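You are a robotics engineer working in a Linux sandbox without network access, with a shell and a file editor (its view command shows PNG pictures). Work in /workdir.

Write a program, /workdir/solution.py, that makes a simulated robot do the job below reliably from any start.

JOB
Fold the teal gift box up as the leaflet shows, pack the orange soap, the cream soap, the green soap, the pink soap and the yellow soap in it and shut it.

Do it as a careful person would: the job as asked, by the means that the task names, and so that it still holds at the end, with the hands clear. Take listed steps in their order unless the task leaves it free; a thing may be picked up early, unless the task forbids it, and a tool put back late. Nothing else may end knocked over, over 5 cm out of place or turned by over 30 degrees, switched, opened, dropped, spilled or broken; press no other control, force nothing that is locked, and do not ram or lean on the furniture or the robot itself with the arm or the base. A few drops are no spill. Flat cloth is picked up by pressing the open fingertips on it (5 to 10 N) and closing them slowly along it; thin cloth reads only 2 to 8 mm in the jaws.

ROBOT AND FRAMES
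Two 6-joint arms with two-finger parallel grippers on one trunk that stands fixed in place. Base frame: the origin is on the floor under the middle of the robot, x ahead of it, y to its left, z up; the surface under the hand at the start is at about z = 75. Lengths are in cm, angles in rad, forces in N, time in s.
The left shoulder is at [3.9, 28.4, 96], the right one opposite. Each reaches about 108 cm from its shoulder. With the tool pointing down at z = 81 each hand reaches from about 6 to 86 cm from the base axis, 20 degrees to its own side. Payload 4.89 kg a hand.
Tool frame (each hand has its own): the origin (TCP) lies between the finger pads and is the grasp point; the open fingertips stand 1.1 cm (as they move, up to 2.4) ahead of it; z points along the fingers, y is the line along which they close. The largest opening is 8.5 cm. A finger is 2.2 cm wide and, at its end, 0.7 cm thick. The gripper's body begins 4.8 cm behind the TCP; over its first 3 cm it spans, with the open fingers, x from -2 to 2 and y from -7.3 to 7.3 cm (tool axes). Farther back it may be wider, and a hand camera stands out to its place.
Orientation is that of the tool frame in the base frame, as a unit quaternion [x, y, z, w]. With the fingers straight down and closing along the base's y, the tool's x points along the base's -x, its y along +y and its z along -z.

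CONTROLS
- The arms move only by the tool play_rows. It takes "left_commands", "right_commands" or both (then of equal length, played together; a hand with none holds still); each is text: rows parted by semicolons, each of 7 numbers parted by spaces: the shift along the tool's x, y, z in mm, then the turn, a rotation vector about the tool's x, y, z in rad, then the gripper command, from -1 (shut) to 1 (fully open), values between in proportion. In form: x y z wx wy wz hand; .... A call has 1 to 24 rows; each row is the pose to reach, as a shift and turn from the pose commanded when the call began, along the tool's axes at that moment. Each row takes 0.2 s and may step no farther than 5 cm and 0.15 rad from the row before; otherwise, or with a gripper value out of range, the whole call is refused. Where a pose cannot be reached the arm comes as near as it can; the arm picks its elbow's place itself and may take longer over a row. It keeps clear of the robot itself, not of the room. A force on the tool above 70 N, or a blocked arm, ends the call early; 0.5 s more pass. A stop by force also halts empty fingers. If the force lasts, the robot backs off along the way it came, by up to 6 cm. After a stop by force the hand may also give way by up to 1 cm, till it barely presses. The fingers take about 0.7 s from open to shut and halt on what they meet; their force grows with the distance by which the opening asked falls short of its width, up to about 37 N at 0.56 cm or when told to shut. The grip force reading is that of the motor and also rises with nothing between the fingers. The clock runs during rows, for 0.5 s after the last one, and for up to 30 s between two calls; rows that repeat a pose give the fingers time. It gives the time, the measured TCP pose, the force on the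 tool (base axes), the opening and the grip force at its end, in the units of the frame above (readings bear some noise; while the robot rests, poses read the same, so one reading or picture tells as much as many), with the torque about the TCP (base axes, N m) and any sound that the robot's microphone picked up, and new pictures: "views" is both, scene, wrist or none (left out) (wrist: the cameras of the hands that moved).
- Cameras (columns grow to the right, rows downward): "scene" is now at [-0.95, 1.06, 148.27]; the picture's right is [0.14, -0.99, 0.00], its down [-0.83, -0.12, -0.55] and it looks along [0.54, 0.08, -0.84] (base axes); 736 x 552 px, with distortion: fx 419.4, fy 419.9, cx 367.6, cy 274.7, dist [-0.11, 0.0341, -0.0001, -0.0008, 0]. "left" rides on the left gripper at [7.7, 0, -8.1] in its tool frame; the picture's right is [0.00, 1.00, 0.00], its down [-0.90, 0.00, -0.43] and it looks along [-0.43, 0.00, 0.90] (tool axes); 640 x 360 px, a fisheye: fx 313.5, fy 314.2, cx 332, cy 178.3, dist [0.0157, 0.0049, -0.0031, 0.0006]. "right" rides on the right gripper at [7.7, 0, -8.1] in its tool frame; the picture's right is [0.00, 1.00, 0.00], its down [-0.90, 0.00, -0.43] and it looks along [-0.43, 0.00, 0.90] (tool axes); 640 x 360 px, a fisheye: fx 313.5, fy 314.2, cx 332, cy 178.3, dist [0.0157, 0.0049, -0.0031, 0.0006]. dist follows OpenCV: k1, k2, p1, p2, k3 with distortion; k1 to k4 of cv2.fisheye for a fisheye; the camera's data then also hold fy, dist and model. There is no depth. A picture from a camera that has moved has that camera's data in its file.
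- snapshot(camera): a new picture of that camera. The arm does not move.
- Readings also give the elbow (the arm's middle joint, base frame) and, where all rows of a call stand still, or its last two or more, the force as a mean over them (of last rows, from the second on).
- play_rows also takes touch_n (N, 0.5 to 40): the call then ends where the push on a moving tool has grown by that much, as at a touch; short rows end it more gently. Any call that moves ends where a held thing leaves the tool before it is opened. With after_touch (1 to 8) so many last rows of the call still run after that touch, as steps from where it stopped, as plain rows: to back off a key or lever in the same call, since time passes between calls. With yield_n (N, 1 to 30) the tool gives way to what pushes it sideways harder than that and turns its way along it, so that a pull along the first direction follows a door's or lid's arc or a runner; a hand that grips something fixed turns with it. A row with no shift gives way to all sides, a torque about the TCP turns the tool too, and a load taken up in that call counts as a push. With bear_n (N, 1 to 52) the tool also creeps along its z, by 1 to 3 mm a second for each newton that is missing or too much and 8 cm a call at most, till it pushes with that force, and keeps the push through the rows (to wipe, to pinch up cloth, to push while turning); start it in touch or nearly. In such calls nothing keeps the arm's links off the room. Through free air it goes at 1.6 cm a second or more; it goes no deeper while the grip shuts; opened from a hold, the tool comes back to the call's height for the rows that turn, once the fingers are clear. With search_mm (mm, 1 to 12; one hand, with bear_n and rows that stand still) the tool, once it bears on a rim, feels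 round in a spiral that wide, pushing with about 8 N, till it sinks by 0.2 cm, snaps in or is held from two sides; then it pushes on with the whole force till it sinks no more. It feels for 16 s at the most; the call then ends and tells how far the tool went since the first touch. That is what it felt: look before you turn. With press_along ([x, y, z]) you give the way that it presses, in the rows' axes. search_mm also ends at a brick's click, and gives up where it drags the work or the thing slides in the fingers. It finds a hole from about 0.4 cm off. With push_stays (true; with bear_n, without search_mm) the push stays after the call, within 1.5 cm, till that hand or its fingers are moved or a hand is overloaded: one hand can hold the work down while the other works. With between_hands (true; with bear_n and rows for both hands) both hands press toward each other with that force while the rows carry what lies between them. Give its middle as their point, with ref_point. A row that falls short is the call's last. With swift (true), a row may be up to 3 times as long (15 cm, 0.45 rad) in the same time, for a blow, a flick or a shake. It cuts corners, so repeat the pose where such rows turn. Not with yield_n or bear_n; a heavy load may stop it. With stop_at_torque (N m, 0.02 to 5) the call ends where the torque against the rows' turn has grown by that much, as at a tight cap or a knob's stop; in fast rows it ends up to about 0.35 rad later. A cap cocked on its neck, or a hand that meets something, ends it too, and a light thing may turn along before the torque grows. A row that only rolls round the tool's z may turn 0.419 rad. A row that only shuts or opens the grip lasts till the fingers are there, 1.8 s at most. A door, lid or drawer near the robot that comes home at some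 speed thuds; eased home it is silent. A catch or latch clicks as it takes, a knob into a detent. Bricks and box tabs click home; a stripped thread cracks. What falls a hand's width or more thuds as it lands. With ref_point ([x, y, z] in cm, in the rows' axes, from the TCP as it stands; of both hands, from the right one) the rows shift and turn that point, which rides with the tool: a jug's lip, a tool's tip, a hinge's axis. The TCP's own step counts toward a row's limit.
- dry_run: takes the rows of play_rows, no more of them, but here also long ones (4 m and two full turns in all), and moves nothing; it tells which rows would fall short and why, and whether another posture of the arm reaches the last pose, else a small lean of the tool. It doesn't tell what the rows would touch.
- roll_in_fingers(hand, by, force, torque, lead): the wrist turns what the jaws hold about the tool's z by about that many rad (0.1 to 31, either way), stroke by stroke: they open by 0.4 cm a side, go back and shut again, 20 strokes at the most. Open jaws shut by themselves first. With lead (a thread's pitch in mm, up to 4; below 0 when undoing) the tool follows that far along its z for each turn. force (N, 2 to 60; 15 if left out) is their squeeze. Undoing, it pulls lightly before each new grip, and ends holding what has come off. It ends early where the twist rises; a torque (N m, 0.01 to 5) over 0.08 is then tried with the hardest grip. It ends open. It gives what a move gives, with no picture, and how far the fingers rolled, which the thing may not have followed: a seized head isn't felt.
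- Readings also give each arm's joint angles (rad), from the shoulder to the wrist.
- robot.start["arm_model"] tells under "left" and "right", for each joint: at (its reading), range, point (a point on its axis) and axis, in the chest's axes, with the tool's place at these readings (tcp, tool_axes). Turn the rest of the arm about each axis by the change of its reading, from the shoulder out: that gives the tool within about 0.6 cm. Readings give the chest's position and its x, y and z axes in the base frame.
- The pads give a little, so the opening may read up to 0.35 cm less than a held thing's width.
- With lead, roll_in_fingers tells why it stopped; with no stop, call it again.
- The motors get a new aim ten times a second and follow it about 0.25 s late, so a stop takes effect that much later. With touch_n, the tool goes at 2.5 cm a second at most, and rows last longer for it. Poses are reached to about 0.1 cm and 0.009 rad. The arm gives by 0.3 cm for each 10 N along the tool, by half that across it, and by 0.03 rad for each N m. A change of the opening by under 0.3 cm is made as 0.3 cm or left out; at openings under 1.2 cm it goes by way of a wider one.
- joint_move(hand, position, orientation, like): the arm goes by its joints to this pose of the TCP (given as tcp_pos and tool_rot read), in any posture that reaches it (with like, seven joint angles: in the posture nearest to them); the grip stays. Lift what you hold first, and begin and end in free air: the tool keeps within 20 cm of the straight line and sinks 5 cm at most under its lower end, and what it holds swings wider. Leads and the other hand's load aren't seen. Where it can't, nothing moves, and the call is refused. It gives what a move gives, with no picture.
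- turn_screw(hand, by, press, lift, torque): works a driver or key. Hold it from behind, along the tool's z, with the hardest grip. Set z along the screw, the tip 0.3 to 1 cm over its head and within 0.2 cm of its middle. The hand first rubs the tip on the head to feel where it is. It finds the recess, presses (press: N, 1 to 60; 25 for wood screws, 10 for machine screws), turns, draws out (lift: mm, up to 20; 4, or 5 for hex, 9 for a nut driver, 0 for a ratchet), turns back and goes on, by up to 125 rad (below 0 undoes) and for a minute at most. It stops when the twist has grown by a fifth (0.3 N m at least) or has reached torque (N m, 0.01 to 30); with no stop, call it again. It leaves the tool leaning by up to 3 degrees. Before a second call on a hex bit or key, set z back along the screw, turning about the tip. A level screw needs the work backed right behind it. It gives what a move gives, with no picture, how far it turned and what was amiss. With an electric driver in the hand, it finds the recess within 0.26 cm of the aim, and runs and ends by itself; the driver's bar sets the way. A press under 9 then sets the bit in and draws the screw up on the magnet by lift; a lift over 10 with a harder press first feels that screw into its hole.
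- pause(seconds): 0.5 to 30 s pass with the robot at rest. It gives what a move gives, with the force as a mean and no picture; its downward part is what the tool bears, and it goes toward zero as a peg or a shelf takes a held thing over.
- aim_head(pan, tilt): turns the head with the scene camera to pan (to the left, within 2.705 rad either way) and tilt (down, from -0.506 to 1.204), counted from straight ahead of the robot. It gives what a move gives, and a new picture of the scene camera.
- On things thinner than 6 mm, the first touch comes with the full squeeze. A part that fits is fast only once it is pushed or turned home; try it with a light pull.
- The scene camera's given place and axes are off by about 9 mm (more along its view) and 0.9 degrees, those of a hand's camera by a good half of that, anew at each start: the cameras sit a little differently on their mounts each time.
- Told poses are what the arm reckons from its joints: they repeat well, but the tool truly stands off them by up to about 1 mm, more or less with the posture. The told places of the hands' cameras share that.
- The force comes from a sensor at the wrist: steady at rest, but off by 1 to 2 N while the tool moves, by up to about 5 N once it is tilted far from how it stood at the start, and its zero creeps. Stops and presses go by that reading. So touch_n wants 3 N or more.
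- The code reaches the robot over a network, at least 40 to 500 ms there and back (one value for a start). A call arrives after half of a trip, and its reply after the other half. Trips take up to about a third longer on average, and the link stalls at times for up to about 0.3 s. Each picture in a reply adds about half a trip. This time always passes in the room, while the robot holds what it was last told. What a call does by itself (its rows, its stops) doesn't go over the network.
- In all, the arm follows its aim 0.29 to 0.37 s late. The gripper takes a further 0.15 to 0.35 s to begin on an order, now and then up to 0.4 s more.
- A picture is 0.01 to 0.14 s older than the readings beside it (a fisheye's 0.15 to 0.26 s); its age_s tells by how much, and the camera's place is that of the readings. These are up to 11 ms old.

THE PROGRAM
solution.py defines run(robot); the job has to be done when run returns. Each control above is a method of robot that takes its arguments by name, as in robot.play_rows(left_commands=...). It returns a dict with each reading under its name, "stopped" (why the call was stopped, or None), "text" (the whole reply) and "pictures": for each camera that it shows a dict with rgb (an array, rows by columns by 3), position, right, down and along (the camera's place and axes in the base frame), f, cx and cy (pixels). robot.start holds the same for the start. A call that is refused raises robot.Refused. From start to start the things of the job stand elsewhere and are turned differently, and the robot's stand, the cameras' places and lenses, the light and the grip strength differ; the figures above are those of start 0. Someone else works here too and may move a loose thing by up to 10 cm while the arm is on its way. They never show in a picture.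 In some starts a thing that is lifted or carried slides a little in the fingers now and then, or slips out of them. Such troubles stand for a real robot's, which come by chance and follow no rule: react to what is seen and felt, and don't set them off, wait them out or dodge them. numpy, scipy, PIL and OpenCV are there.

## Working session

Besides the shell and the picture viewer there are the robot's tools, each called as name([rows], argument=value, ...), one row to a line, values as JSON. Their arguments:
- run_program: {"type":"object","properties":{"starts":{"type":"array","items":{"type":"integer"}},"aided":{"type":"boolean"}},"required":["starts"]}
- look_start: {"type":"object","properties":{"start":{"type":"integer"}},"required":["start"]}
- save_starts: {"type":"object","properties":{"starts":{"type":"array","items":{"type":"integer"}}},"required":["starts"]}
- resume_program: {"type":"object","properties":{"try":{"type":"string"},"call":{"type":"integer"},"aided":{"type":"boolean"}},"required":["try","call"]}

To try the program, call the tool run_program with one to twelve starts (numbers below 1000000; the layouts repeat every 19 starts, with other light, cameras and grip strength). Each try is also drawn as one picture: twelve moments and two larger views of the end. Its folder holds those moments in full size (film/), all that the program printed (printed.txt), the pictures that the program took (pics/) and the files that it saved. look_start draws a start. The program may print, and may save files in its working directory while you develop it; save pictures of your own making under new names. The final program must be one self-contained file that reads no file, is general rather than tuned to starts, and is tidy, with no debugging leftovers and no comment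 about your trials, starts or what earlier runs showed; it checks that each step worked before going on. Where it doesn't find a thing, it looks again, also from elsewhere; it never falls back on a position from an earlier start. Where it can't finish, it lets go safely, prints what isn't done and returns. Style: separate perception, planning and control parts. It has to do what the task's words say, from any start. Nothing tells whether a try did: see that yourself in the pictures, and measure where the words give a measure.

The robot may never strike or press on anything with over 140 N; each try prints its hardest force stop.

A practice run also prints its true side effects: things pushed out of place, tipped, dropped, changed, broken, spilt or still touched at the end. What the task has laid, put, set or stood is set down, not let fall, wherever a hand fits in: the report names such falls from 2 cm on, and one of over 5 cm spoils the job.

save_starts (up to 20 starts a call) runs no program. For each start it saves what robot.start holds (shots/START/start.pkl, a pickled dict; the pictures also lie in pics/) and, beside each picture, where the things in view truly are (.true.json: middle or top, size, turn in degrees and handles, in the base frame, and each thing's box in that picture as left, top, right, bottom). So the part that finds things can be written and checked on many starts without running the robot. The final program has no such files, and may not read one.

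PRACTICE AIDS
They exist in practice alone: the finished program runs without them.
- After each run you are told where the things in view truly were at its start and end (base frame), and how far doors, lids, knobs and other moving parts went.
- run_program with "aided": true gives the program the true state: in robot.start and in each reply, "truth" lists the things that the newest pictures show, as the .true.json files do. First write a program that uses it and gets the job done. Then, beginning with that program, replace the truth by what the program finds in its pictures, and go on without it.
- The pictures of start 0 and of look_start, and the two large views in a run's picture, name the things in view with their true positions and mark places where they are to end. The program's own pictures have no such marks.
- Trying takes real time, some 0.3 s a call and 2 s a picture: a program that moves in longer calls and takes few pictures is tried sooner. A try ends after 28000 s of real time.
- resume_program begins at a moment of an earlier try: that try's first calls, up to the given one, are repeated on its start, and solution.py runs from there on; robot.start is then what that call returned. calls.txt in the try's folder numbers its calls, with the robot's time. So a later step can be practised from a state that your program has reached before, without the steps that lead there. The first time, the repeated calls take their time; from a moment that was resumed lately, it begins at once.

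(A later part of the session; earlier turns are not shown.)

View /tmp/a.png

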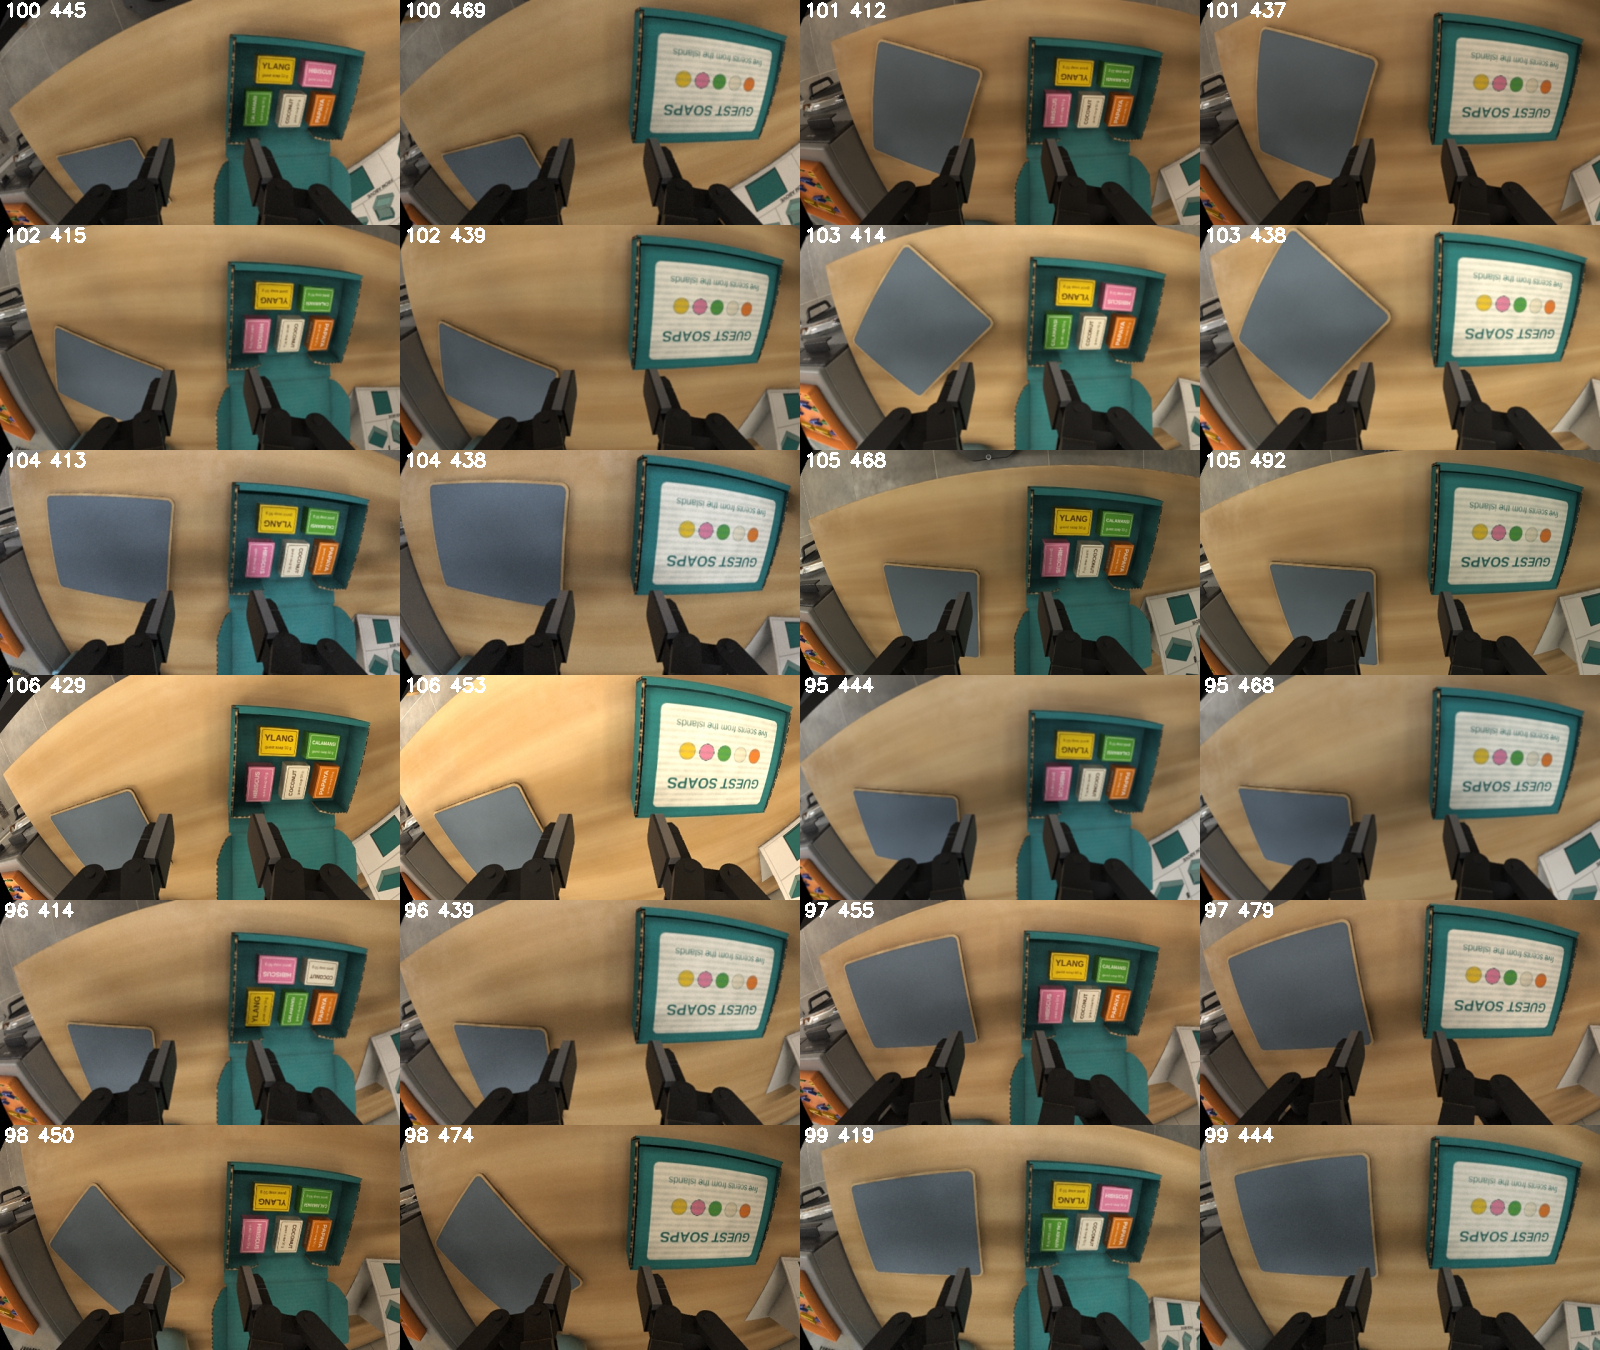

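run_program(starts=[107,108,109,110,111,112,113,117,119,122,124,129])

```text
start 107: the program ran to its end; ended at 941 s after 382 calls; force stops 0; side effects: none; picture: runs/072_start107/film.png
truly, at the start (base frame, cm): teal gift box middle [53.6, 17.4, 75.1], turned -109.0 degrees; orange soap middle [56.3, -10.0, 76.8], turned 154.0 degrees; teal gift box inside top [53.8, 17.4, 75.3], turned -109.0 degrees; cream soap middle [45.7, -8.6, 76.8], turned 147.0 degrees; green soap middle [52.4, -16.9, 76.8], turned 149.0 degrees; pink soap middle [41.7, -15.5, 76.8], turned 156.0 degrees; yellow soap middle [48.5, -23.9, 76.8], turned 152.0 degrees; clothes peg jaw middle [63.3, -42.9, 86.0], turned to -0.0 degrees (shut 0.0, open 18.0); clothes peg middle [64.4, -42.9, 86.0], turned -91.0 degrees; clothes peg jaw middle [67.2, -42.8, 86.0], turned to -0.0 degrees (shut 0.0, open 18.0); clothes peg middle [68.2, -42.7, 86.0], turned -89.0 degrees; clothes peg middle [59.9, -42.9, 86.0], turned -92.0 degrees; clothes peg jaw middle [58.9, -42.9, 86.0], turned to -0.0 degrees (shut 0.0, open 18.0); clothes peg middle [56.1, -42.9, 86.0], turned -89.0 degrees; clothes peg jaw middle [55.0, -42.9, 86.0], turned to -0.0 degrees (shut 0.0, open 18.0); teal gift box back wall middle [63.6, 14.0, 75.1], turned to -0.0 degrees (shut 90.0, open 0.0)
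truly, at the end (base frame, cm): teal gift box inside top [47.9, 24.2, 75.3], turned -111.0 degrees; teal gift box right lid wing middle [44.2, 14.6, 77.8], turned to 87.8 degrees (shut 90.0, open 0.0); teal gift box right side middle [43.9, 14.3, 77.6], turned to 89.5 degrees (shut 90.0, open 0.0); teal gift box left side middle [51.6, 34.3, 77.6], turned to 89.5 degrees (shut 90.0, open 0.0); teal gift box left lid wing middle [51.6, 33.8, 77.8], turned to 87.8 degrees (shut 90.0, open 0.0); teal gift box wall top middle [40.4, 27.1, 80.0], turned to 87.2 degrees (shut 90.0, open 0.0); teal gift box lid middle [48.1, 24.1, 79.6], turned to 91.9 degrees (shut 90.0, open 0.0); teal gift box front wall middle [40.1, 27.2, 77.6], turned to 89.4 degrees (shut 90.0, open 0.0); teal gift box inner wall middle [40.7, 27.0, 77.6], turned to 91.9 degrees (shut 90.0, open 0.0); teal gift box lid flap middle [41.1, 26.9, 77.3], turned to 88.4 degrees (shut 90.0, open 0.0); teal gift box back wall middle [55.3, 21.4, 77.6], turned to 90.5 degrees (shut 90.0, open 0.0); soap board middle [48.1, -14.5, 75.4], turned 151.0 degrees; gift box leaflet middle [76.1, 63.1, 88.3], turned -94.0 degrees
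truly, parts that move: clothes peg jaw turns from 0 (shut) to 18 (open) degrees: -0 at the start, -0 to -0 on the way, -0 at the end; clothes peg jaw turns from 0 (shut) to 18 (open) degrees: -0 at the start, -0 to -0 on the way, -0 at the end; clothes peg jaw turns from 0 (shut) to 18 (open) degrees: -0 at the start, -0 to -0 on the way, -0 at the end; clothes peg jaw turns from 0 (shut) to 18 (open) degrees: -0 at the start, -0 to -0 on the way, -0 at the end; teal gift box back wall turns from 90 (shut) to 0 (open) degrees: -0 at the start, -0.3 to 90.5 on the way, 90.5 at the end; teal gift box front wall turns from 90 (shut) to 0 (open) degrees: -0 at the start, -0 to 90.5 on the way, 89.4 at the end; clothes peg jaw turns from 0 (shut) to 18 (open) degrees: -0 at the start, -0 to -0 on the way, -0 at the end; clothes peg jaw turns from 0 (shut) to 18 (open) degrees: -0 at the start, -0 to -0 on the way, -0 at the end
The box is folded, packed and shut.

start 108: the program ran to its end; ended at 1049 s after 421 calls; force stops 0; side effects: none; picture: runs/072_start108/film.png
truly, at the start (base frame, cm): teal gift box middle [41.7, 23.3, 75.1], turned -104.0 degrees; orange soap middle [58.7, -10.3, 76.8], turned -180.0 degrees; teal gift box inside top [41.9, 23.3, 75.3], turned -104.0 degrees; cream soap middle [48.5, -13.8, 76.8], turned 173.0 degrees; green soap middle [58.3, -18.3, 76.8], turned 175.0 degrees; pink soap middle [48.1, -21.8, 76.8], turned -178.0 degrees; yellow soap middle [58.0, -26.3, 76.8], turned 178.0 degrees; clothes peg middle [63.2, -42.7, 86.0], turned -89.0 degrees; clothes peg jaw middle [62.2, -42.8, 86.0], turned to -0.0 degrees (shut 0.0, open 18.0); clothes peg middle [59.4, -42.9, 86.0], turned -91.0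 degrees; clothes peg jaw middle [58.3, -42.9, 86.0], turned to -0.0 degrees (shut 0.0, open 18.0); clothes peg middle [54.9, -42.9, 86.0], turned -92.0 degrees; clothes peg jaw middle [53.9, -42.9, 86.0], turned to -0.0 degrees (shut 0.0, open 18.0); clothes peg middle [51.1, -42.9, 86.0], turned -89.0 degrees; clothes peg jaw middle [50.0, -42.9, 86.0], turned to -0.0 degrees (shut 0.0, open 18.0); teal gift box back wall middle [52.0, 20.7, 75.1], turned to -0.0 degrees (shut 90.0, open 0.0)
truly, at the end (base frame, cm): teal gift box inside top [46.2, 24.2, 75.3], turned -110.0 degrees; teal gift box right lid wing middle [42.7, 14.5, 77.8], turned to 87.8 degrees (shut 90.0, open 0.0); teal gift box right side middle [42.3, 14.2, 77.6], turned to 89.6 degrees (shut 90.0, open 0.0); teal gift box left side middle [49.8, 34.2, 77.6], turned to 89.5 degrees (shut 90.0, open 0.0); teal gift box left lid wing middle [49.8, 33.8, 77.8], turned to 87.8 degrees (shut 90.0, open 0.0); teal gift box wall top middle [38.7, 26.9, 80.0], turned to 87.1 degrees (shut 90.0, open 0.0); teal gift box lid middle [46.5, 24.1, 79.6], turned to 92.0 degrees (shut 90.0, open 0.0); teal gift box front wall middle [38.4, 27.1, 77.6], turned to 89.4 degrees (shut 90.0, open 0.0); teal gift box inner wall middle [39.0, 26.8, 77.6], turned to 92.0 degrees (shut 90.0, open 0.0); teal gift box lid flap middle [39.4, 26.7, 77.3], turned to 88.3 degrees (shut 90.0, open 0.0); teal gift box back wall middle [53.7, 21.4, 77.6], turned to 90.5 degrees (shut 90.0, open 0.0); gift box leaflet middle [66.2, 63.7, 88.3], turned -84.0 degrees; soap board middle [53.3, -18.0, 75.4], turned 177.0 degrees
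truly, parts that move: clothes peg jaw turns from 0 (shut) to 18 (open) degrees: -0 at the start, -0 to -0 on the way, -0 at the end; clothes peg jaw turns from 0 (shut) to 18 (open) degrees: -0 at the start, -0 to -0 on the way, -0 at the end; clothes peg jaw turns from 0 (shut) to 18 (open) degrees: -0 at the start, -0 to -0 on the way, -0 at the end; clothes peg jaw turns from 0 (shut) to 18 (open) degrees: -0 at the start, -0 to -0 on the way, -0 at the end; teal gift box back wall turns from 90 (shut) to 0 (open) degrees: -0 at the start, -0.5 to 90.6 on the way, 90.5 at the end; clothes peg jaw turns from 0 (shut) to 18 (open) degrees: -0 at the start, -0 to -0 on the way, -0 at the end; clothes peg jaw turns from 0 (shut) to 18 (open) degrees: -0 at the start, -0 to -0 on the way, -0 at the end; clothes peg jaw turns from 0 (shut) to 18 (open) degrees: -0 at the start, -0 to -0 on the way, -0 at the end
Trying again: stopped in row 4 (right hand): the held thing left the tool; the commanded pose is now the measured one
Trying again: stopped in row 4 (right hand): the held thing left the tool; the commanded pose is now the measured one
Trying again: stopped in row 14 (right hand): the held thing left the tool; the commanded pose is now the measured one
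The box is folded, packed and shut.

start 109: the program ran to its end; ended at 942 s after 373 calls; force stops 0; side effects: none; picture: runs/072_start109/film.png
truly, at the start (base frame, cm): teal gift box middle [38.0, 12.3, 75.1], turned -79.0 degrees; orange soap middle [42.3, -20.0, 76.8], turned -108.0 degrees; teal gift box inside top [38.2, 12.3, 75.3], turned -79.0 degrees; cream soap middle [42.4, -30.8, 76.8], turned -115.0 degrees; green soap middle [49.8, -23.0, 76.8], turned -113.0 degrees; pink soap middle [49.9, -33.7, 76.8], turned -106.0 degrees; yellow soap middle [57.2, -25.9, 76.8], turned -110.0 degrees; clothes peg middle [51.1, -52.9, 86.0], turned -89.0 degrees; clothes peg jaw middle [53.9, -52.9, 86.0], turned to -0.0 degrees (shut 0.0, open 18.0); clothes peg jaw middle [50.0, -52.9, 86.0], turned to -0.0 degrees (shut 0.0, open 18.0); clothes peg middle [54.9, -52.9, 86.0], turned -92.0 degrees; clothes peg jaw middle [58.3, -52.9, 86.0], turned to -0.0 degrees (shut 0.0, open 18.0); clothes peg middle [59.4, -52.9, 86.0], turned -91.0 degrees; clothes peg jaw middle [62.2, -52.8, 86.0], turned to -0.0 degrees (shut 0.0, open 18.0); clothes peg middle [63.2, -52.7, 86.0], turned -89.0 degrees; clothes peg jaw middle [53.2, -61.5, 86.0], turned to -0.0 degrees (shut 0.0, open 18.0)
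truly, at the end (base frame, cm): teal gift box inside top [40.2, 3.2, 75.3], turned -90.0 degrees; teal gift box right lid wing middle [40.3, -7.0, 77.8], turned to 87.8 degrees (shut 90.0, open 0.0); teal gift box right side middle [40.0, -7.4, 77.6], turned to 89.7 degrees (shut 90.0, open 0.0); teal gift box left side middle [39.9, 13.9, 77.6], turned to 89.4 degrees (shut 90.0, open 0.0); teal gift box left lid wing middle [40.2, 13.5, 77.8], turned to 87.7 degrees (shut 90.0, open 0.0); teal gift box wall top middle [32.1, 3.2, 80.0], turned to 81.9 degrees (shut 90.0, open 0.0); teal gift box lid middle [40.5, 3.2, 79.6], turned to 92.4 degrees (shut 90.0, open 0.0); teal gift box inner wall middle [32.5, 3.2, 77.7], turned to 97.1 degrees (shut 90.0, open 0.0); teal gift box front wall middle [31.8, 3.2, 77.6], turned to 89.5 degrees (shut 90.0, open 0.0); teal gift box lid flap middle [32.9, 3.2, 77.3], turned to 87.9 degrees (shut 90.0, open 0.0); teal gift box back wall middle [48.1, 3.3, 77.6], turned to 90.1 degrees (shut 90.0, open 0.0); soap board middle [48.0, -27.6, 75.4], turned -111.0 degrees; clothes peg jaw middle [50.0, -52.9, 86.0], turned to -0.0 degrees (shut 0.0, open 18.0); clothes peg middle [51.1, -52.9, 86.0], turned -89.0 degrees; clothes peg jaw middle [53.9, -52.9, 86.0], turned to -0.0 degrees (shut 0.0, open 18.0)
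truly, parts that move: clothes peg jaw turns from 0 (shut) to 18 (open) degrees: -0 at the start, -0 to -0 on the way, -0 at the end; clothes peg jaw turns from 0 (shut) to 18 (open) degrees: -0 at the start, -0 to -0 on the way, -0 at the end; clothes peg jaw turns from 0 (shut) to 18 (open) degrees: -0 at the start, -0 to -0 on the way, -0 at the end; clothes peg jaw turns from 0 (shut) to 18 (open) degrees: -0 at the start, -0 to -0 on the way, -0 at the end; clothes peg jaw turns from 0 (shut) to 18 (open) degrees: -0 at the start, -0 to -0 on the way, -0 at the end; clothes peg jaw turns from 0 (shut) to 18 (open) degrees: -0 at the start, -0 to -0 on the way, -0 at the end; teal gift box back wall turns from 90 (shut) to 0 (open) degrees: -0 at the start, -0.6 to 90.5 on the way, 90.1 at the end; teal gift box left side turns from 90 (shut) to 0 (open) degrees: 0 at the start, 0 to 146.3 on the way, 89.4 at the end
The box is folded, packed and shut.

start 110: the program ran to its end; ended at 1069 s after 418 calls; force stops 0; side effects: none; picture: runs/072_start110/film.png
truly, at the start (base frame, cm): teal gift box middle [45.1, 22.2, 75.1], turned -104.0 degrees; orange soap middle [60.0, -5.3, 76.8], turned 161.0 degrees; teal gift box inside top [45.3, 22.2, 75.3], turned -104.0 degrees; cream soap middle [49.2, -5.2, 76.8], turned 154.0 degrees; green soap middle [56.9, -12.7, 76.8], turned 156.0 degrees; pink soap middle [46.2, -12.6, 76.8], turned 163.0 degrees; yellow soap middle [53.9, -20.1, 76.8], turned 159.0 degrees; soap board middle [52.3, -10.8, 75.4], turned 158.0 degrees; clothes peg jaw middle [53.8, -42.9, 86.0], turned to -0.0 degrees (shut 0.0, open 18.0); clothes peg middle [54.9, -42.9, 86.0], turned -92.0 degrees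; clothes peg middle [51.1, -42.9, 86.0], turned -89.0 degrees; clothes peg jaw middle [50.0, -42.9, 86.0], turned to -0.0 degrees (shut 0.0, open 18.0); clothes peg jaw middle [58.3, -43.0, 86.0], turned to -0.0 degrees (shut 0.0, open 18.0); clothes peg middle [59.3, -42.9, 86.0], turned -91.0 degrees; clothes peg jaw middle [62.1, -42.8, 86.0], turned to -0.0 degrees (shut 0.0, open 18.0); clothes peg middle [63.2, -42.8, 86.0], turned -89.0 degrees
truly, at the end (base frame, cm): teal gift box inside top [43.5, 24.1, 75.3], turned -101.0 degrees; teal gift box right lid wing middle [41.6, 13.9, 77.8], turned to 87.8 degrees (shut 90.0, open 0.0); teal gift box right side middle [41.3, 13.6, 77.6], turned to 89.5 degrees (shut 90.0, open 0.0); teal gift box left side middle [45.2, 34.6, 77.6], turned to 89.6 degrees (shut 90.0, open 0.0); teal gift box left lid wing middle [45.4, 34.1, 77.8], turned to 87.8 degrees (shut 90.0, open 0.0); teal gift box wall top middle [35.6, 25.5, 79.9], turned to 90.8 degrees (shut 90.0, open 0.0); teal gift box lid middle [43.7, 24.0, 79.6], turned to 92.1 degrees (shut 90.0, open 0.0); teal gift box front wall middle [35.2, 25.6, 77.6], turned to 89.4 degrees (shut 90.0, open 0.0); teal gift box inner wall middle [35.9, 25.5, 77.6], turned to 88.4 degrees (shut 90.0, open 0.0); teal gift box lid flap middle [36.3, 25.4, 77.3], turned to 88.2 degrees (shut 90.0, open 0.0); teal gift box back wall middle [51.3, 22.6, 77.6], turned to 90.4 degrees (shut 90.0, open 0.0); soap board middle [52.3, -10.8, 75.4], turned 158.0 degrees; gift box leaflet middle [71.7, 60.9, 88.3], turned -97.0 degrees
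truly, parts that move: clothes peg jaw turns from 0 (shut) to 18 (open) degrees: -0 at the start, -0 to -0 on the way, -0 at the end; clothes peg jaw turns from 0 (shut) to 18 (open) degrees: -0 at the start, -0 to -0 on the way, -0 at the end; clothes peg jaw turns from 0 (shut) to 18 (open) degrees: -0 at the start, -0 to -0 on the way, -0 at the end; clothes peg jaw turns from 0 (shut) to 18 (open) degrees: -0 at the start, -0 to -0 on the way, -0 at the end; teal gift box right back ear turns from 90 (shut) to 0 (open) degrees: 0 at the start, -26.3 to 153.8 on the way, 91.3 at the end; clothes peg jaw turns from 0 (shut) to 18 (open) degrees: -0 at the start, -0 to -0 on the way, -0 at the end; clothes peg jaw turns from 0 (shut) to 18 (open) degrees: -0 at the start, -0 to -0 on the way, -0 at the end; teal gift box back wall turns from 90 (shut) to 0 (open) degrees: -0 at the start, -0.1 to 90.6 on the way, 90.4 at the end
The box is folded, packed and shut.

start 111: the program ran to its end; ended at 994 s after 415 calls; force stops 0; side effects: none; picture: runs/072_start111/film.png
truly, at the start (base frame, cm): teal gift box middle [34.9, 16.6, 75.1], turned -91.0 degrees; orange soap middle [56.6, -9.6, 76.8], turned 157.0 degrees; teal gift box inside top [35.1, 16.6, 75.3], turned -91.0 degrees; cream soap middle [45.8, -8.8, 76.8], turned 150.0 degrees; green soap middle [53.1, -16.8, 76.8], turned 152.0 degrees; pink soap middle [42.4, -16.0, 76.8], turned 159.0 degrees; yellow soap middle [49.6, -24.0, 76.8], turned 155.0 degrees; clothes peg middle [58.2, -42.8, 86.0], turned -89.0 degrees; clothes peg jaw middle [57.1, -42.8, 86.0], turned to -0.0 degrees (shut 0.0, open 18.0); clothes peg middle [54.3, -42.9, 86.0], turned -91.0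 degrees; clothes peg jaw middle [53.3, -43.0, 86.0], turned to -0.0 degrees (shut 0.0, open 18.0); clothes peg middle [49.9, -42.9, 86.0], turned -92.0 degrees; clothes peg jaw middle [48.8, -42.9, 86.0], turned to -0.0 degrees (shut 0.0, open 18.0); clothes peg middle [46.1, -42.9, 86.0], turned -89.0 degrees; clothes peg middle [59.4, -51.7, 86.0], turned -98.0 degrees; clothes peg jaw middle [58.3, -51.6, 86.0], turned to -0.0 degrees (shut 0.0, open 18.0)
truly, at the end (base frame, cm): teal gift box inside top [44.5, 22.8, 75.3], turned -104.0 degrees; teal gift box right lid wing middle [42.0, 12.9, 77.8], turned to 87.8 degrees (shut 90.0, open 0.0); teal gift box right side middle [41.7, 12.5, 77.6], turned to 89.5 degrees (shut 90.0, open 0.0); teal gift box left side middle [46.9, 33.2, 77.6], turned to 89.5 degrees (shut 90.0, open 0.0); teal gift box left lid wing middle [47.1, 32.8, 77.8], turned to 87.8 degrees (shut 90.0, open 0.0); teal gift box wall top middle [36.7, 24.8, 80.0], turned to 89.5 degrees (shut 90.0, open 0.0); teal gift box lid middle [44.8, 22.8, 79.6], turned to 91.9 degrees (shut 90.0, open 0.0); teal gift box front wall middle [36.4, 24.9, 77.6], turned to 89.4 degrees (shut 90.0, open 0.0); teal gift box inner wall middle [37.1, 24.7, 77.6], turned to 89.7 degrees (shut 90.0, open 0.0); teal gift box lid flap middle [37.4, 24.6, 77.3], turned to 88.4 degrees (shut 90.0, open 0.0); teal gift box back wall middle [52.2, 20.9, 77.6], turned to 90.5 degrees (shut 90.0, open 0.0); soap board middle [48.6, -14.6, 75.4], turned 154.0 degrees; gift box leaflet middle [68.0, 63.7, 88.3], turned -84.0 degrees
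truly, parts that move: clothes peg jaw turns from 0 (shut) to 18 (open) degrees: -0 at the start, -0 to -0 on the way, -0 at the end; clothes peg jaw turns from 0 (shut) to 18 (open) degrees: -0 at the start, -0 to -0 on the way, -0 at the end; clothes peg jaw turns from 0 (shut) to 18 (open) degrees: -0 at the start, -0 to -0 on the way, -0 at the end; clothes peg jaw turns from 0 (shut) to 18 (open) degrees: -0 at the start, -0 to -0 on the way, -0 at the end; teal gift box left back ear turns from 90 (shut) to 0 (open) degrees: 0 at the start, -27.9 to 154 on the way, 91.6 at the end; teal gift box left lid wing turns from 90 (shut) to 0 (open) degrees: 0 at the start, 0 to 92.8 on the way, 87.8 at the end; clothes peg jaw turns from 0 (shut) to 18 (open) degrees: -0 at the start, -0 to -0 on the way, -0 at the end; clothes peg jaw turns from 0 (shut) to 18 (open) degrees: -0 at the start, -0 to -0 on the way, -0 at the end
The box is folded, packed and shut.

start 112: the program ran to its end; ended at 1013 s after 414 calls; force stops 0; side effects: none; picture: runs/072_start112/film.png
truly, at the start (base frame, cm): teal gift box middle [40.3, 21.0, 75.1], turned -92.0 degrees; orange soap middle [43.5, -5.3, 76.8], turned -113.0 degrees; teal gift box inside top [40.5, 21.0, 75.3], turned -92.0 degrees; cream soap middle [42.7, -16.1, 76.8], turned -120.0 degrees; green soap middle [50.7, -8.9, 76.8], turned -118.0 degrees; pink soap middle [49.9, -19.6, 76.8], turned -111.0 degrees; yellow soap middle [57.9, -12.4, 76.8], turned -115.0 degrees; clothes peg middle [58.2, -47.8, 86.0], turned -89.0 degrees; clothes peg jaw middle [57.1, -47.8, 86.0], turned to -0.0 degrees (shut 0.0, open 18.0); small orange t-shirt middle [82.9, -24.6, 78.6], its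 own corners (two of the hem, then the upper outer ends) [[91.5, -23.2, 75.6], [83.7, -25.0, 75.5], [78.1, -14.7, 75.5], [88.6, -32.0, 75.5]], the middle of its top edge [73.9, -21.8, 75.6], 21% lying open; clothes peg middle [54.3, -47.9, 86.0], turned -91.0 degrees; pale blue wash basin middle [83.0, -23.7, 80.0], turned -90.0 degrees; clothes peg jaw middle [53.3, -48.0, 86.0], turned to -0.0 degrees (shut 0.0, open 18.0); clothes peg middle [49.9, -47.9, 86.0], turned -92.0 degrees; clothes peg jaw middle [48.8, -47.9, 86.0], turned to -0.0 degrees (shut 0.0, open 18.0); clothes peg middle [46.1, -47.9, 86.0], turned -89.0 degrees
truly, at the end (base frame, cm): teal gift box inside top [43.2, 19.6, 75.3], turned -101.0 degrees; teal gift box right lid wing middle [41.3, 9.5, 77.8], turned to 87.8 degrees (shut 90.0, open 0.0); teal gift box right side middle [41.0, 9.1, 77.6], turned to 89.5 degrees (shut 90.0, open 0.0); teal gift box left side middle [45.0, 30.1, 77.6], turned to 89.7 degrees (shut 90.0, open 0.0); teal gift box left lid wing middle [45.1, 29.7, 77.8], turned to 87.8 degrees (shut 90.0, open 0.0); teal gift box wall top middle [35.3, 21.1, 80.0], turned to 87.6 degrees (shut 90.0, open 0.0); teal gift box lid middle [43.4, 19.5, 79.6], turned to 92.0 degrees (shut 90.0, open 0.0); teal gift box front wall middle [34.9, 21.1, 77.6], turned to 89.4 degrees (shut 90.0, open 0.0); teal gift box inner wall middle [35.7, 21.0, 77.6], turned to 91.5 degrees (shut 90.0, open 0.0); teal gift box lid flap middle [36.0, 20.9, 77.3], turned to 88.4 degrees (shut 90.0, open 0.0); teal gift box back wall middle [51.0, 18.1, 77.6], turned to 90.5 degrees (shut 90.0, open 0.0); soap board middle [48.5, -13.3, 75.4], turned -116.0 degrees; gift box leaflet middle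 [71.9, 58.4, 88.3], turned -91.0 degrees
truly, parts that move: clothes peg jaw turns from 0 (shut) to 18 (open) degrees: -0 at the start, -0 to -0 on the way, -0 at the end; clothes peg jaw turns from 0 (shut) to 18 (open) degrees: -0 at the start, -0 to -0 on the way, -0 at the end; clothes peg jaw turns from 0 (shut) to 18 (open) degrees: -0 at the start, -0 to -0 on the way, -0 at the end; clothes peg jaw turns from 0 (shut) to 18 (open) degrees: -0 at the start, -0 to -0 on the way, -0 at the end; clothes peg jaw turns from 0 (shut) to 18 (open) degrees: -0 at the start, -0 to -0 on the way, -0 at the end; teal gift box back wall turns from 90 (shut) to 0 (open) degrees: -0 at the start, -0.3 to 90.6 on the way, 90.5 at the end; teal gift box right back ear turns from 90 (shut) to 0 (open) degrees: 0 at the start, -27.4 to 153.2 on the way, 90.9 at the end; teal gift box right side turns from 90 (shut) to 0 (open) degrees: 0 at the start, 0 to 145.9 on the way, 89.5 at the end
The box is folded, packed and shut.

start 113: the program ran to its end; ended at 1058 s after 417 calls; force stops 0; side effects: none; picture: runs/072_start113/film.png
truly, at the start (base frame, cm): teal gift box middle [38.7, 21.8, 75.1], turned -92.0 degrees; orange soap middle [50.4, -22.7, 76.8], turned 44.0 degrees; teal gift box inside top [38.9, 21.8, 75.3], turned -92.0 degrees; cream soap middle [55.3, -13.1, 76.8], turned 37.0 degrees; green soap middle [45.1, -16.7, 76.8], turned 39.0 degrees; pink soap middle [50.0, -7.1, 76.8], turned 46.0 degrees; yellow soap middle [39.9, -10.7, 76.8], turned 42.0 degrees; soap board middle [48.9, -13.4, 75.4], turned 41.0 degrees; teal gift box back wall middle [49.3, 21.5, 75.1], turned to -0.0 degrees (shut 90.0, open 0.0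); clothes peg jaw middle [53.3, -48.0, 86.0], turned to -0.0 degrees (shut 0.0, open 18.0); clothes peg middle [49.9, -47.9, 86.0], turned -92.0 degrees; clothes peg jaw middle [48.8, -47.9, 86.0], turned to -0.0 degrees (shut 0.0, open 18.0); clothes peg middle [54.3, -47.9, 86.0], turned -91.0 degrees; clothes peg jaw middle [57.1, -47.8, 86.0], turned to -0.0 degrees (shut 0.0, open 18.0); teal gift box left back ear middle [49.6, 34.5, 75.1], turned to 0.0 degrees (shut 90.0, open 0.0); clothes peg middle [46.1, -47.9, 86.0], turned -89.0 degrees
truly, at the end (base frame, cm): teal gift box inside top [43.5, 15.0, 75.3], turned -96.0 degrees; teal gift box right lid wing middle [42.4, 4.8, 77.8], turned to 87.8 degrees (shut 90.0, open 0.0); teal gift box right side middle [42.1, 4.5, 77.6], turned to 89.6 degrees (shut 90.0, open 0.0); teal gift box left side middle [44.6, 25.7, 77.6], turned to 89.6 degrees (shut 90.0, open 0.0); teal gift box left lid wing middle [44.8, 25.2, 77.8], turned to 87.8 degrees (shut 90.0, open 0.0); teal gift box wall top middle [35.5, 16.0, 79.9], turned to 92.0 degrees (shut 90.0, open 0.0); teal gift box lid middle [43.8, 15.0, 79.6], turned to 92.3 degrees (shut 90.0, open 0.0); teal gift box front wall middle [35.2, 16.0, 77.6], turned to 89.4 degrees (shut 90.0, open 0.0); teal gift box inner wall middle [35.9, 15.9, 77.6], turned to 87.2 degrees (shut 90.0, open 0.0); teal gift box lid flap middle [36.3, 15.9, 77.3], turned to 87.9 degrees (shut 90.0, open 0.0); teal gift box back wall middle [51.5, 14.1, 77.6], turned to 90.2 degrees (shut 90.0, open 0.0); soap board middle [48.9, -14.1, 75.4], turned 40.0 degrees; gift box leaflet middle [63.4, 57.9, 88.3], turned -92.0 degrees
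truly, parts that move: teal gift box back wall turns from 90 (shut) to 0 (open) degrees: -0 at the start, -0.6 to 90.6 on the way, 90.2 at the end; clothes peg jaw turns from 0 (shut) to 18 (open) degrees: -0 at the start, -0 to -0 on the way, -0 at the end; clothes peg jaw turns from 0 (shut) to 18 (open) degrees: -0 at the start, -0 to -0 on the way, -0 at the end; clothes peg jaw turns from 0 (shut) to 18 (open) degrees: -0 at the start, -0 to -0 on the way, -0 at the end; teal gift box left back ear turns from 90 (shut) to 0 (open) degrees: 0 at the start, -27.9 to 151.7 on the way, 90.7 at the end; clothes peg jaw turns from 0 (shut) to 18 (open) degrees: -0 at the start, -0 to -0 on the way, -0 at the end; clothes peg jaw turns from 0 (shut) to 18 (open) degrees: -0 at the start, -0 to -0 on the way, -0 at the end; teal gift box left side turns from 90 (shut) to 0 (open) degrees: 0 at the start, 0 to 146.5 on the way, 89.6 at the end
The box is folded, packed and shut.

start 117: the program ran to its end; ended at 987 s after 433 calls; force stops 0; side effects: none; picture: runs/072_start117/film.png
truly, at the start (base frame, cm): teal gift box middle [36.9, 13.6, 75.1], turned -82.0 degrees; orange soap middle [40.9, -17.4, 76.8], turned -54.0 degrees; teal gift box inside top [37.1, 13.7, 75.3], turned -82.0 degrees; cream soap middle [49.8, -23.6, 76.8], turned -61.0 degrees; green soap middle [47.6, -13.0, 76.8], turned -59.0 degrees; pink soap middle [56.5, -19.2, 76.8], turned -52.0 degrees; yellow soap middle [54.3, -8.6, 76.8], turned -56.0 degrees; clothes peg middle [58.2, -42.8, 86.0], turned -89.0 degrees; clothes peg jaw middle [57.2, -42.8, 86.0], turned to -0.0 degrees (shut 0.0, open 18.0); clothes peg middle [54.4, -42.9, 86.0], turned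 -91.0 degrees; clothes peg jaw middle [53.3, -42.9, 86.0], turned to -0.0 degrees (shut 0.0, open 18.0); clothes peg middle [49.9, -42.9, 86.0], turned -92.0 degrees; clothes peg jaw middle [48.9, -42.9, 86.0], turned to -0.0 degrees (shut 0.0, open 18.0); clothes peg middle [46.1, -42.9, 86.0], turned -89.0 degrees; clothes peg jaw middle [45.0, -42.9, 86.0], turned to -0.0 degrees (shut 0.0, open 18.0); clothes peg jaw middle [58.3, -51.6, 86.0], turned to -0.0 degrees (shut 0.0, open 18.0)
truly, at the end (base frame, cm): teal gift box inside top [43.1, 16.1, 75.3], turned -97.0 degrees; teal gift box right lid wing middle [42.0, 5.9, 77.8], turned to 87.8 degrees (shut 90.0, open 0.0); teal gift box right side middle [41.7, 5.6, 77.6], turned to 89.5 degrees (shut 90.0, open 0.0); teal gift box left side middle [44.2, 26.7, 77.6], turned to 89.8 degrees (shut 90.0, open 0.0); teal gift box left lid wing middle [44.5, 26.3, 77.8], turned to 87.8 degrees (shut 90.0, open 0.0); teal gift box wall top middle [35.2, 17.1, 79.9], turned to 92.4 degrees (shut 90.0, open 0.0); teal gift box lid middle [43.5, 16.1, 79.6], turned to 92.8 degrees (shut 90.0, open 0.0); teal gift box front wall middle [34.8, 17.1, 77.6], turned to 89.4 degrees (shut 90.0, open 0.0); teal gift box inner wall middle [35.5, 17.1, 77.6], turned to 86.7 degrees (shut 90.0, open 0.0); teal gift box lid flap middle [35.9, 17.0, 77.3], turned to 87.3 degrees (shut 90.0, open 0.0); teal gift box back wall middle [51.1, 15.2, 77.6], turned to 89.7 degrees (shut 90.0, open 0.0); soap board middle [50.4, -17.2, 75.4], turned -57.0 degrees; gift box leaflet middle [68.0, 57.7, 88.3], turned -100.0 degrees
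truly, parts that move: clothes peg jaw turns from 0 (shut) to 18 (open) degrees: -0 at the start, -0 to -0 on the way, -0 at the end; clothes peg jaw turns from 0 (shut) to 18 (open) degrees: -0 at the start, -0 to -0 on the way, -0 at the end; clothes peg jaw turns from 0 (shut) to 18 (open) degrees: -0 at the start, -0 to -0 on the way, -0 at the end; clothes peg jaw turns from 0 (shut) to 18 (open) degrees: -0 at the start, -0 to -0 on the way, -0 at the end; clothes peg jaw turns from 0 (shut) to 18 (open) degrees: -0 at the start, -0 to -0 on the way, -0 at the end; clothes peg jaw turns from 0 (shut) to 18 (open) degrees: -0 at the start, -0 to -0 on the way, -0 at the end; clothes peg jaw turns from 0 (shut) to 18 (open) degrees: -0 at the start, -0 to -0 on the way, -0 at the end; teal gift box back wall turns from 90 (shut) to 0 (open) degrees: -0 at the start, -0 to 90.5 on the way, 89.7 at the end
The box is folded, packed and shut.

start 119: the program ran to its end; ended at 1070 s after 415 calls; force stops 0; side effects: none; picture: runs/072_start119/film.png
truly, at the start (base frame, cm): teal gift box middle [51.8, 30.5, 75.1], turned -8.0 degrees; orange soap middle [62.4, -10.7, 76.8], turned 180.0 degrees; teal gift box inside top [51.8, 30.7, 75.3], turned -8.0 degrees; cream soap middle [52.2, -14.1, 76.8], turned 173.0 degrees; green soap middle [62.0, -18.7, 76.8], turned 175.0 degrees; pink soap middle [51.8, -22.1, 76.8], turned -178.0 degrees; yellow soap middle [61.5, -26.7, 76.8], turned 178.0 degrees; teal gift box front wall middle [50.3, 20.0, 75.1], turned to -0.0 degrees (shut 90.0, open 0.0); teal gift box right front ear middle [63.2, 18.0, 75.1], turned to -0.0 degrees (shut 90.0, open 0.0); teal gift box wall top middle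 [49.9, 17.3, 75.1], turned to -0.0 degrees (shut 90.0, open 0.0); teal gift box inner wall middle [49.5, 14.7, 75.1], turned to -0.0 degrees (shut 90.0, open 0.0); teal gift box right side middle [64.7, 28.7, 75.1], turned to 0.0 degrees (shut 90.0, open 0.0); soap board middle [57.0, -18.4, 75.4], turned 177.0 degrees; clothes peg jaw middle [67.1, -47.8, 86.0], turned to -0.0 degrees (shut 0.0, open 18.0); clothes peg middle [68.2, -47.8, 86.0], turned -89.0 degrees; clothes peg middle [64.3, -47.9, 86.0], turned -91.0 degrees
truly, at the end (base frame, cm): teal gift box inside top [47.6, 22.8, 75.3], turned -110.0 degrees; teal gift box right lid wing middle [44.0, 13.2, 77.8], turned to 87.8 degrees (shut 90.0, open 0.0); teal gift box right side middle [43.7, 12.9, 77.6], turned to 89.5 degrees (shut 90.0, open 0.0); teal gift box left side middle [51.1, 32.9, 77.6], turned to 89.5 degrees (shut 90.0, open 0.0); teal gift box left lid wing middle [51.2, 32.5, 77.8], turned to 87.8 degrees (shut 90.0, open 0.0); teal gift box lid middle [47.8, 22.7, 79.6], turned to 92.0 degrees (shut 90.0, open 0.0); teal gift box wall top middle [40.1, 25.6, 80.0], turned to 89.3 degrees (shut 90.0, open 0.0); teal gift box front wall middle [39.7, 25.8, 77.6], turned to 89.4 degrees (shut 90.0, open 0.0); teal gift box inner wall middle [40.4, 25.5, 77.6], turned to 89.8 degrees (shut 90.0, open 0.0); teal gift box lid flap middle [40.7, 25.4, 77.3], turned to 88.4 degrees (shut 90.0, open 0.0); teal gift box back wall middle [55.0, 20.1, 77.6], turned to 90.5 degrees (shut 90.0, open 0.0); soap board middle [57.0, -18.4, 75.4], turned 177.0 degrees; gift box leaflet middle [81.6, 48.5, 88.3], turned -78.0 degrees
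truly, parts that move: teal gift box front wall turns from 90 (shut) to 0 (open) degrees: -0 at the start, -0 to 90.7 on the way, 89.4 at the end; teal gift box right front ear turns from 90 (shut) to 0 (open) degrees: -0 at the start, -21.9 to 149.8 on the way, 89.6 at the end; teal gift box wall top turns from 90 (shut) to 0 (open) degrees: -0 at the start, -0 to 95.7 on the way, 89.3 at the end; teal gift box inner wall turns from 90 (shut) to 0 (open) degrees: -0 at the start, -0 to 109.6 on the way, 89.8 at the end; teal gift box right side turns from 90 (shut) to 0 (open) degrees: 0 at the start, 0 to 143.9 on the way, 89.5 at the end; clothes peg jaw turns from 0 (shut) to 18 (open) degrees: -0 at the start, -0 to -0 on the way, -0 at the end; teal gift box left front ear turns from 90 (shut) to 0 (open) degrees: -0 at the start, -26 to 149.2 on the way, 89.6 at the end; teal gift box left side turns from 90 (shut) to 0 (open) degrees: 0 at the start, 0 to 145.4 on the way, 89.5 at the end
The box is folded, packed and shut.

start 122: the program ran to its end; ended at 886 s after 377 calls; force stops 0; side effects: none; picture: runs/072_start122/film.png
truly, at the start (base frame, cm): teal gift box middle [40.8, 25.4, 75.1], turned -116.0 degrees; orange soap middle [40.4, -6.3, 76.8], turned -137.0 degrees; teal gift box inside top [41.0, 25.3, 75.3], turned -116.0 degrees; cream soap middle [35.4, -15.8, 76.8], turned -144.0 degrees; green soap middle [45.6, -12.4, 76.8], turned -142.0 degrees; pink soap middle [40.6, -21.9, 76.8], turned -135.0 degrees; yellow soap middle [50.8, -18.5, 76.8], turned -139.0 degrees; teal gift box left lid wing middle [64.9, 27.0, 75.1], turned to 0.0 degrees (shut 90.0, open 0.0); clothes peg middle [63.2, -42.8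, 86.0], turned -89.0 degrees; clothes peg jaw middle [62.1, -42.8, 86.0], turned to -0.0 degrees (shut 0.0, open 18.0); clothes peg middle [59.3, -42.9, 86.0], turned -91.0 degrees; clothes peg jaw middle [58.3, -43.0, 86.0], turned to -0.0 degrees (shut 0.0, open 18.0); teal gift box left back ear middle [56.0, 32.5, 75.1], turned to 0.0 degrees (shut 90.0, open 0.0); teal gift box lid middle [59.3, 16.3, 75.1], turned to 0.0 degrees (shut 90.0, open 0.0); teal gift box lid flap middle [67.9, 12.1, 75.1], turned to 0.0 degrees (shut 90.0, open 0.0); clothes peg middle [54.9, -42.9, 86.0], turned -92.0 degrees
truly, at the end (base frame, cm): teal gift box inside top [40.0, 16.8, 75.3], turned -94.0 degrees; teal gift box right lid wing middle [39.3, 6.5, 77.8], turned to 87.8 degrees (shut 90.0, open 0.0); teal gift box right side middle [39.1, 6.2, 77.6], turned to 89.5 degrees (shut 90.0, open 0.0); teal gift box left side middle [40.6, 27.5, 77.6], turned to 89.5 degrees (shut 90.0, open 0.0); teal gift box left lid wing middle [40.8, 27.0, 77.8], turned to 87.7 degrees (shut 90.0, open 0.0); teal gift box wall top middle [32.0, 17.4, 80.0], turned to 86.2 degrees (shut 90.0, open 0.0); teal gift box lid middle [40.3, 16.8, 79.6], turned to 92.0 degrees (shut 90.0, open 0.0); teal gift box front wall middle [31.6, 17.4, 77.6], turned to 89.4 degrees (shut 90.0, open 0.0); teal gift box inner wall middle [32.4, 17.3, 77.6], turned to 92.9 degrees (shut 90.0, open 0.0); teal gift box lid flap middle [32.7, 17.3, 77.3], turned to 88.3 degrees (shut 90.0, open 0.0); teal gift box back wall middle [47.9, 16.2, 77.6], turned to 90.5 degrees (shut 90.0, open 0.0); soap board middle [41.8, -15.6, 75.4], turned -140.0 degrees
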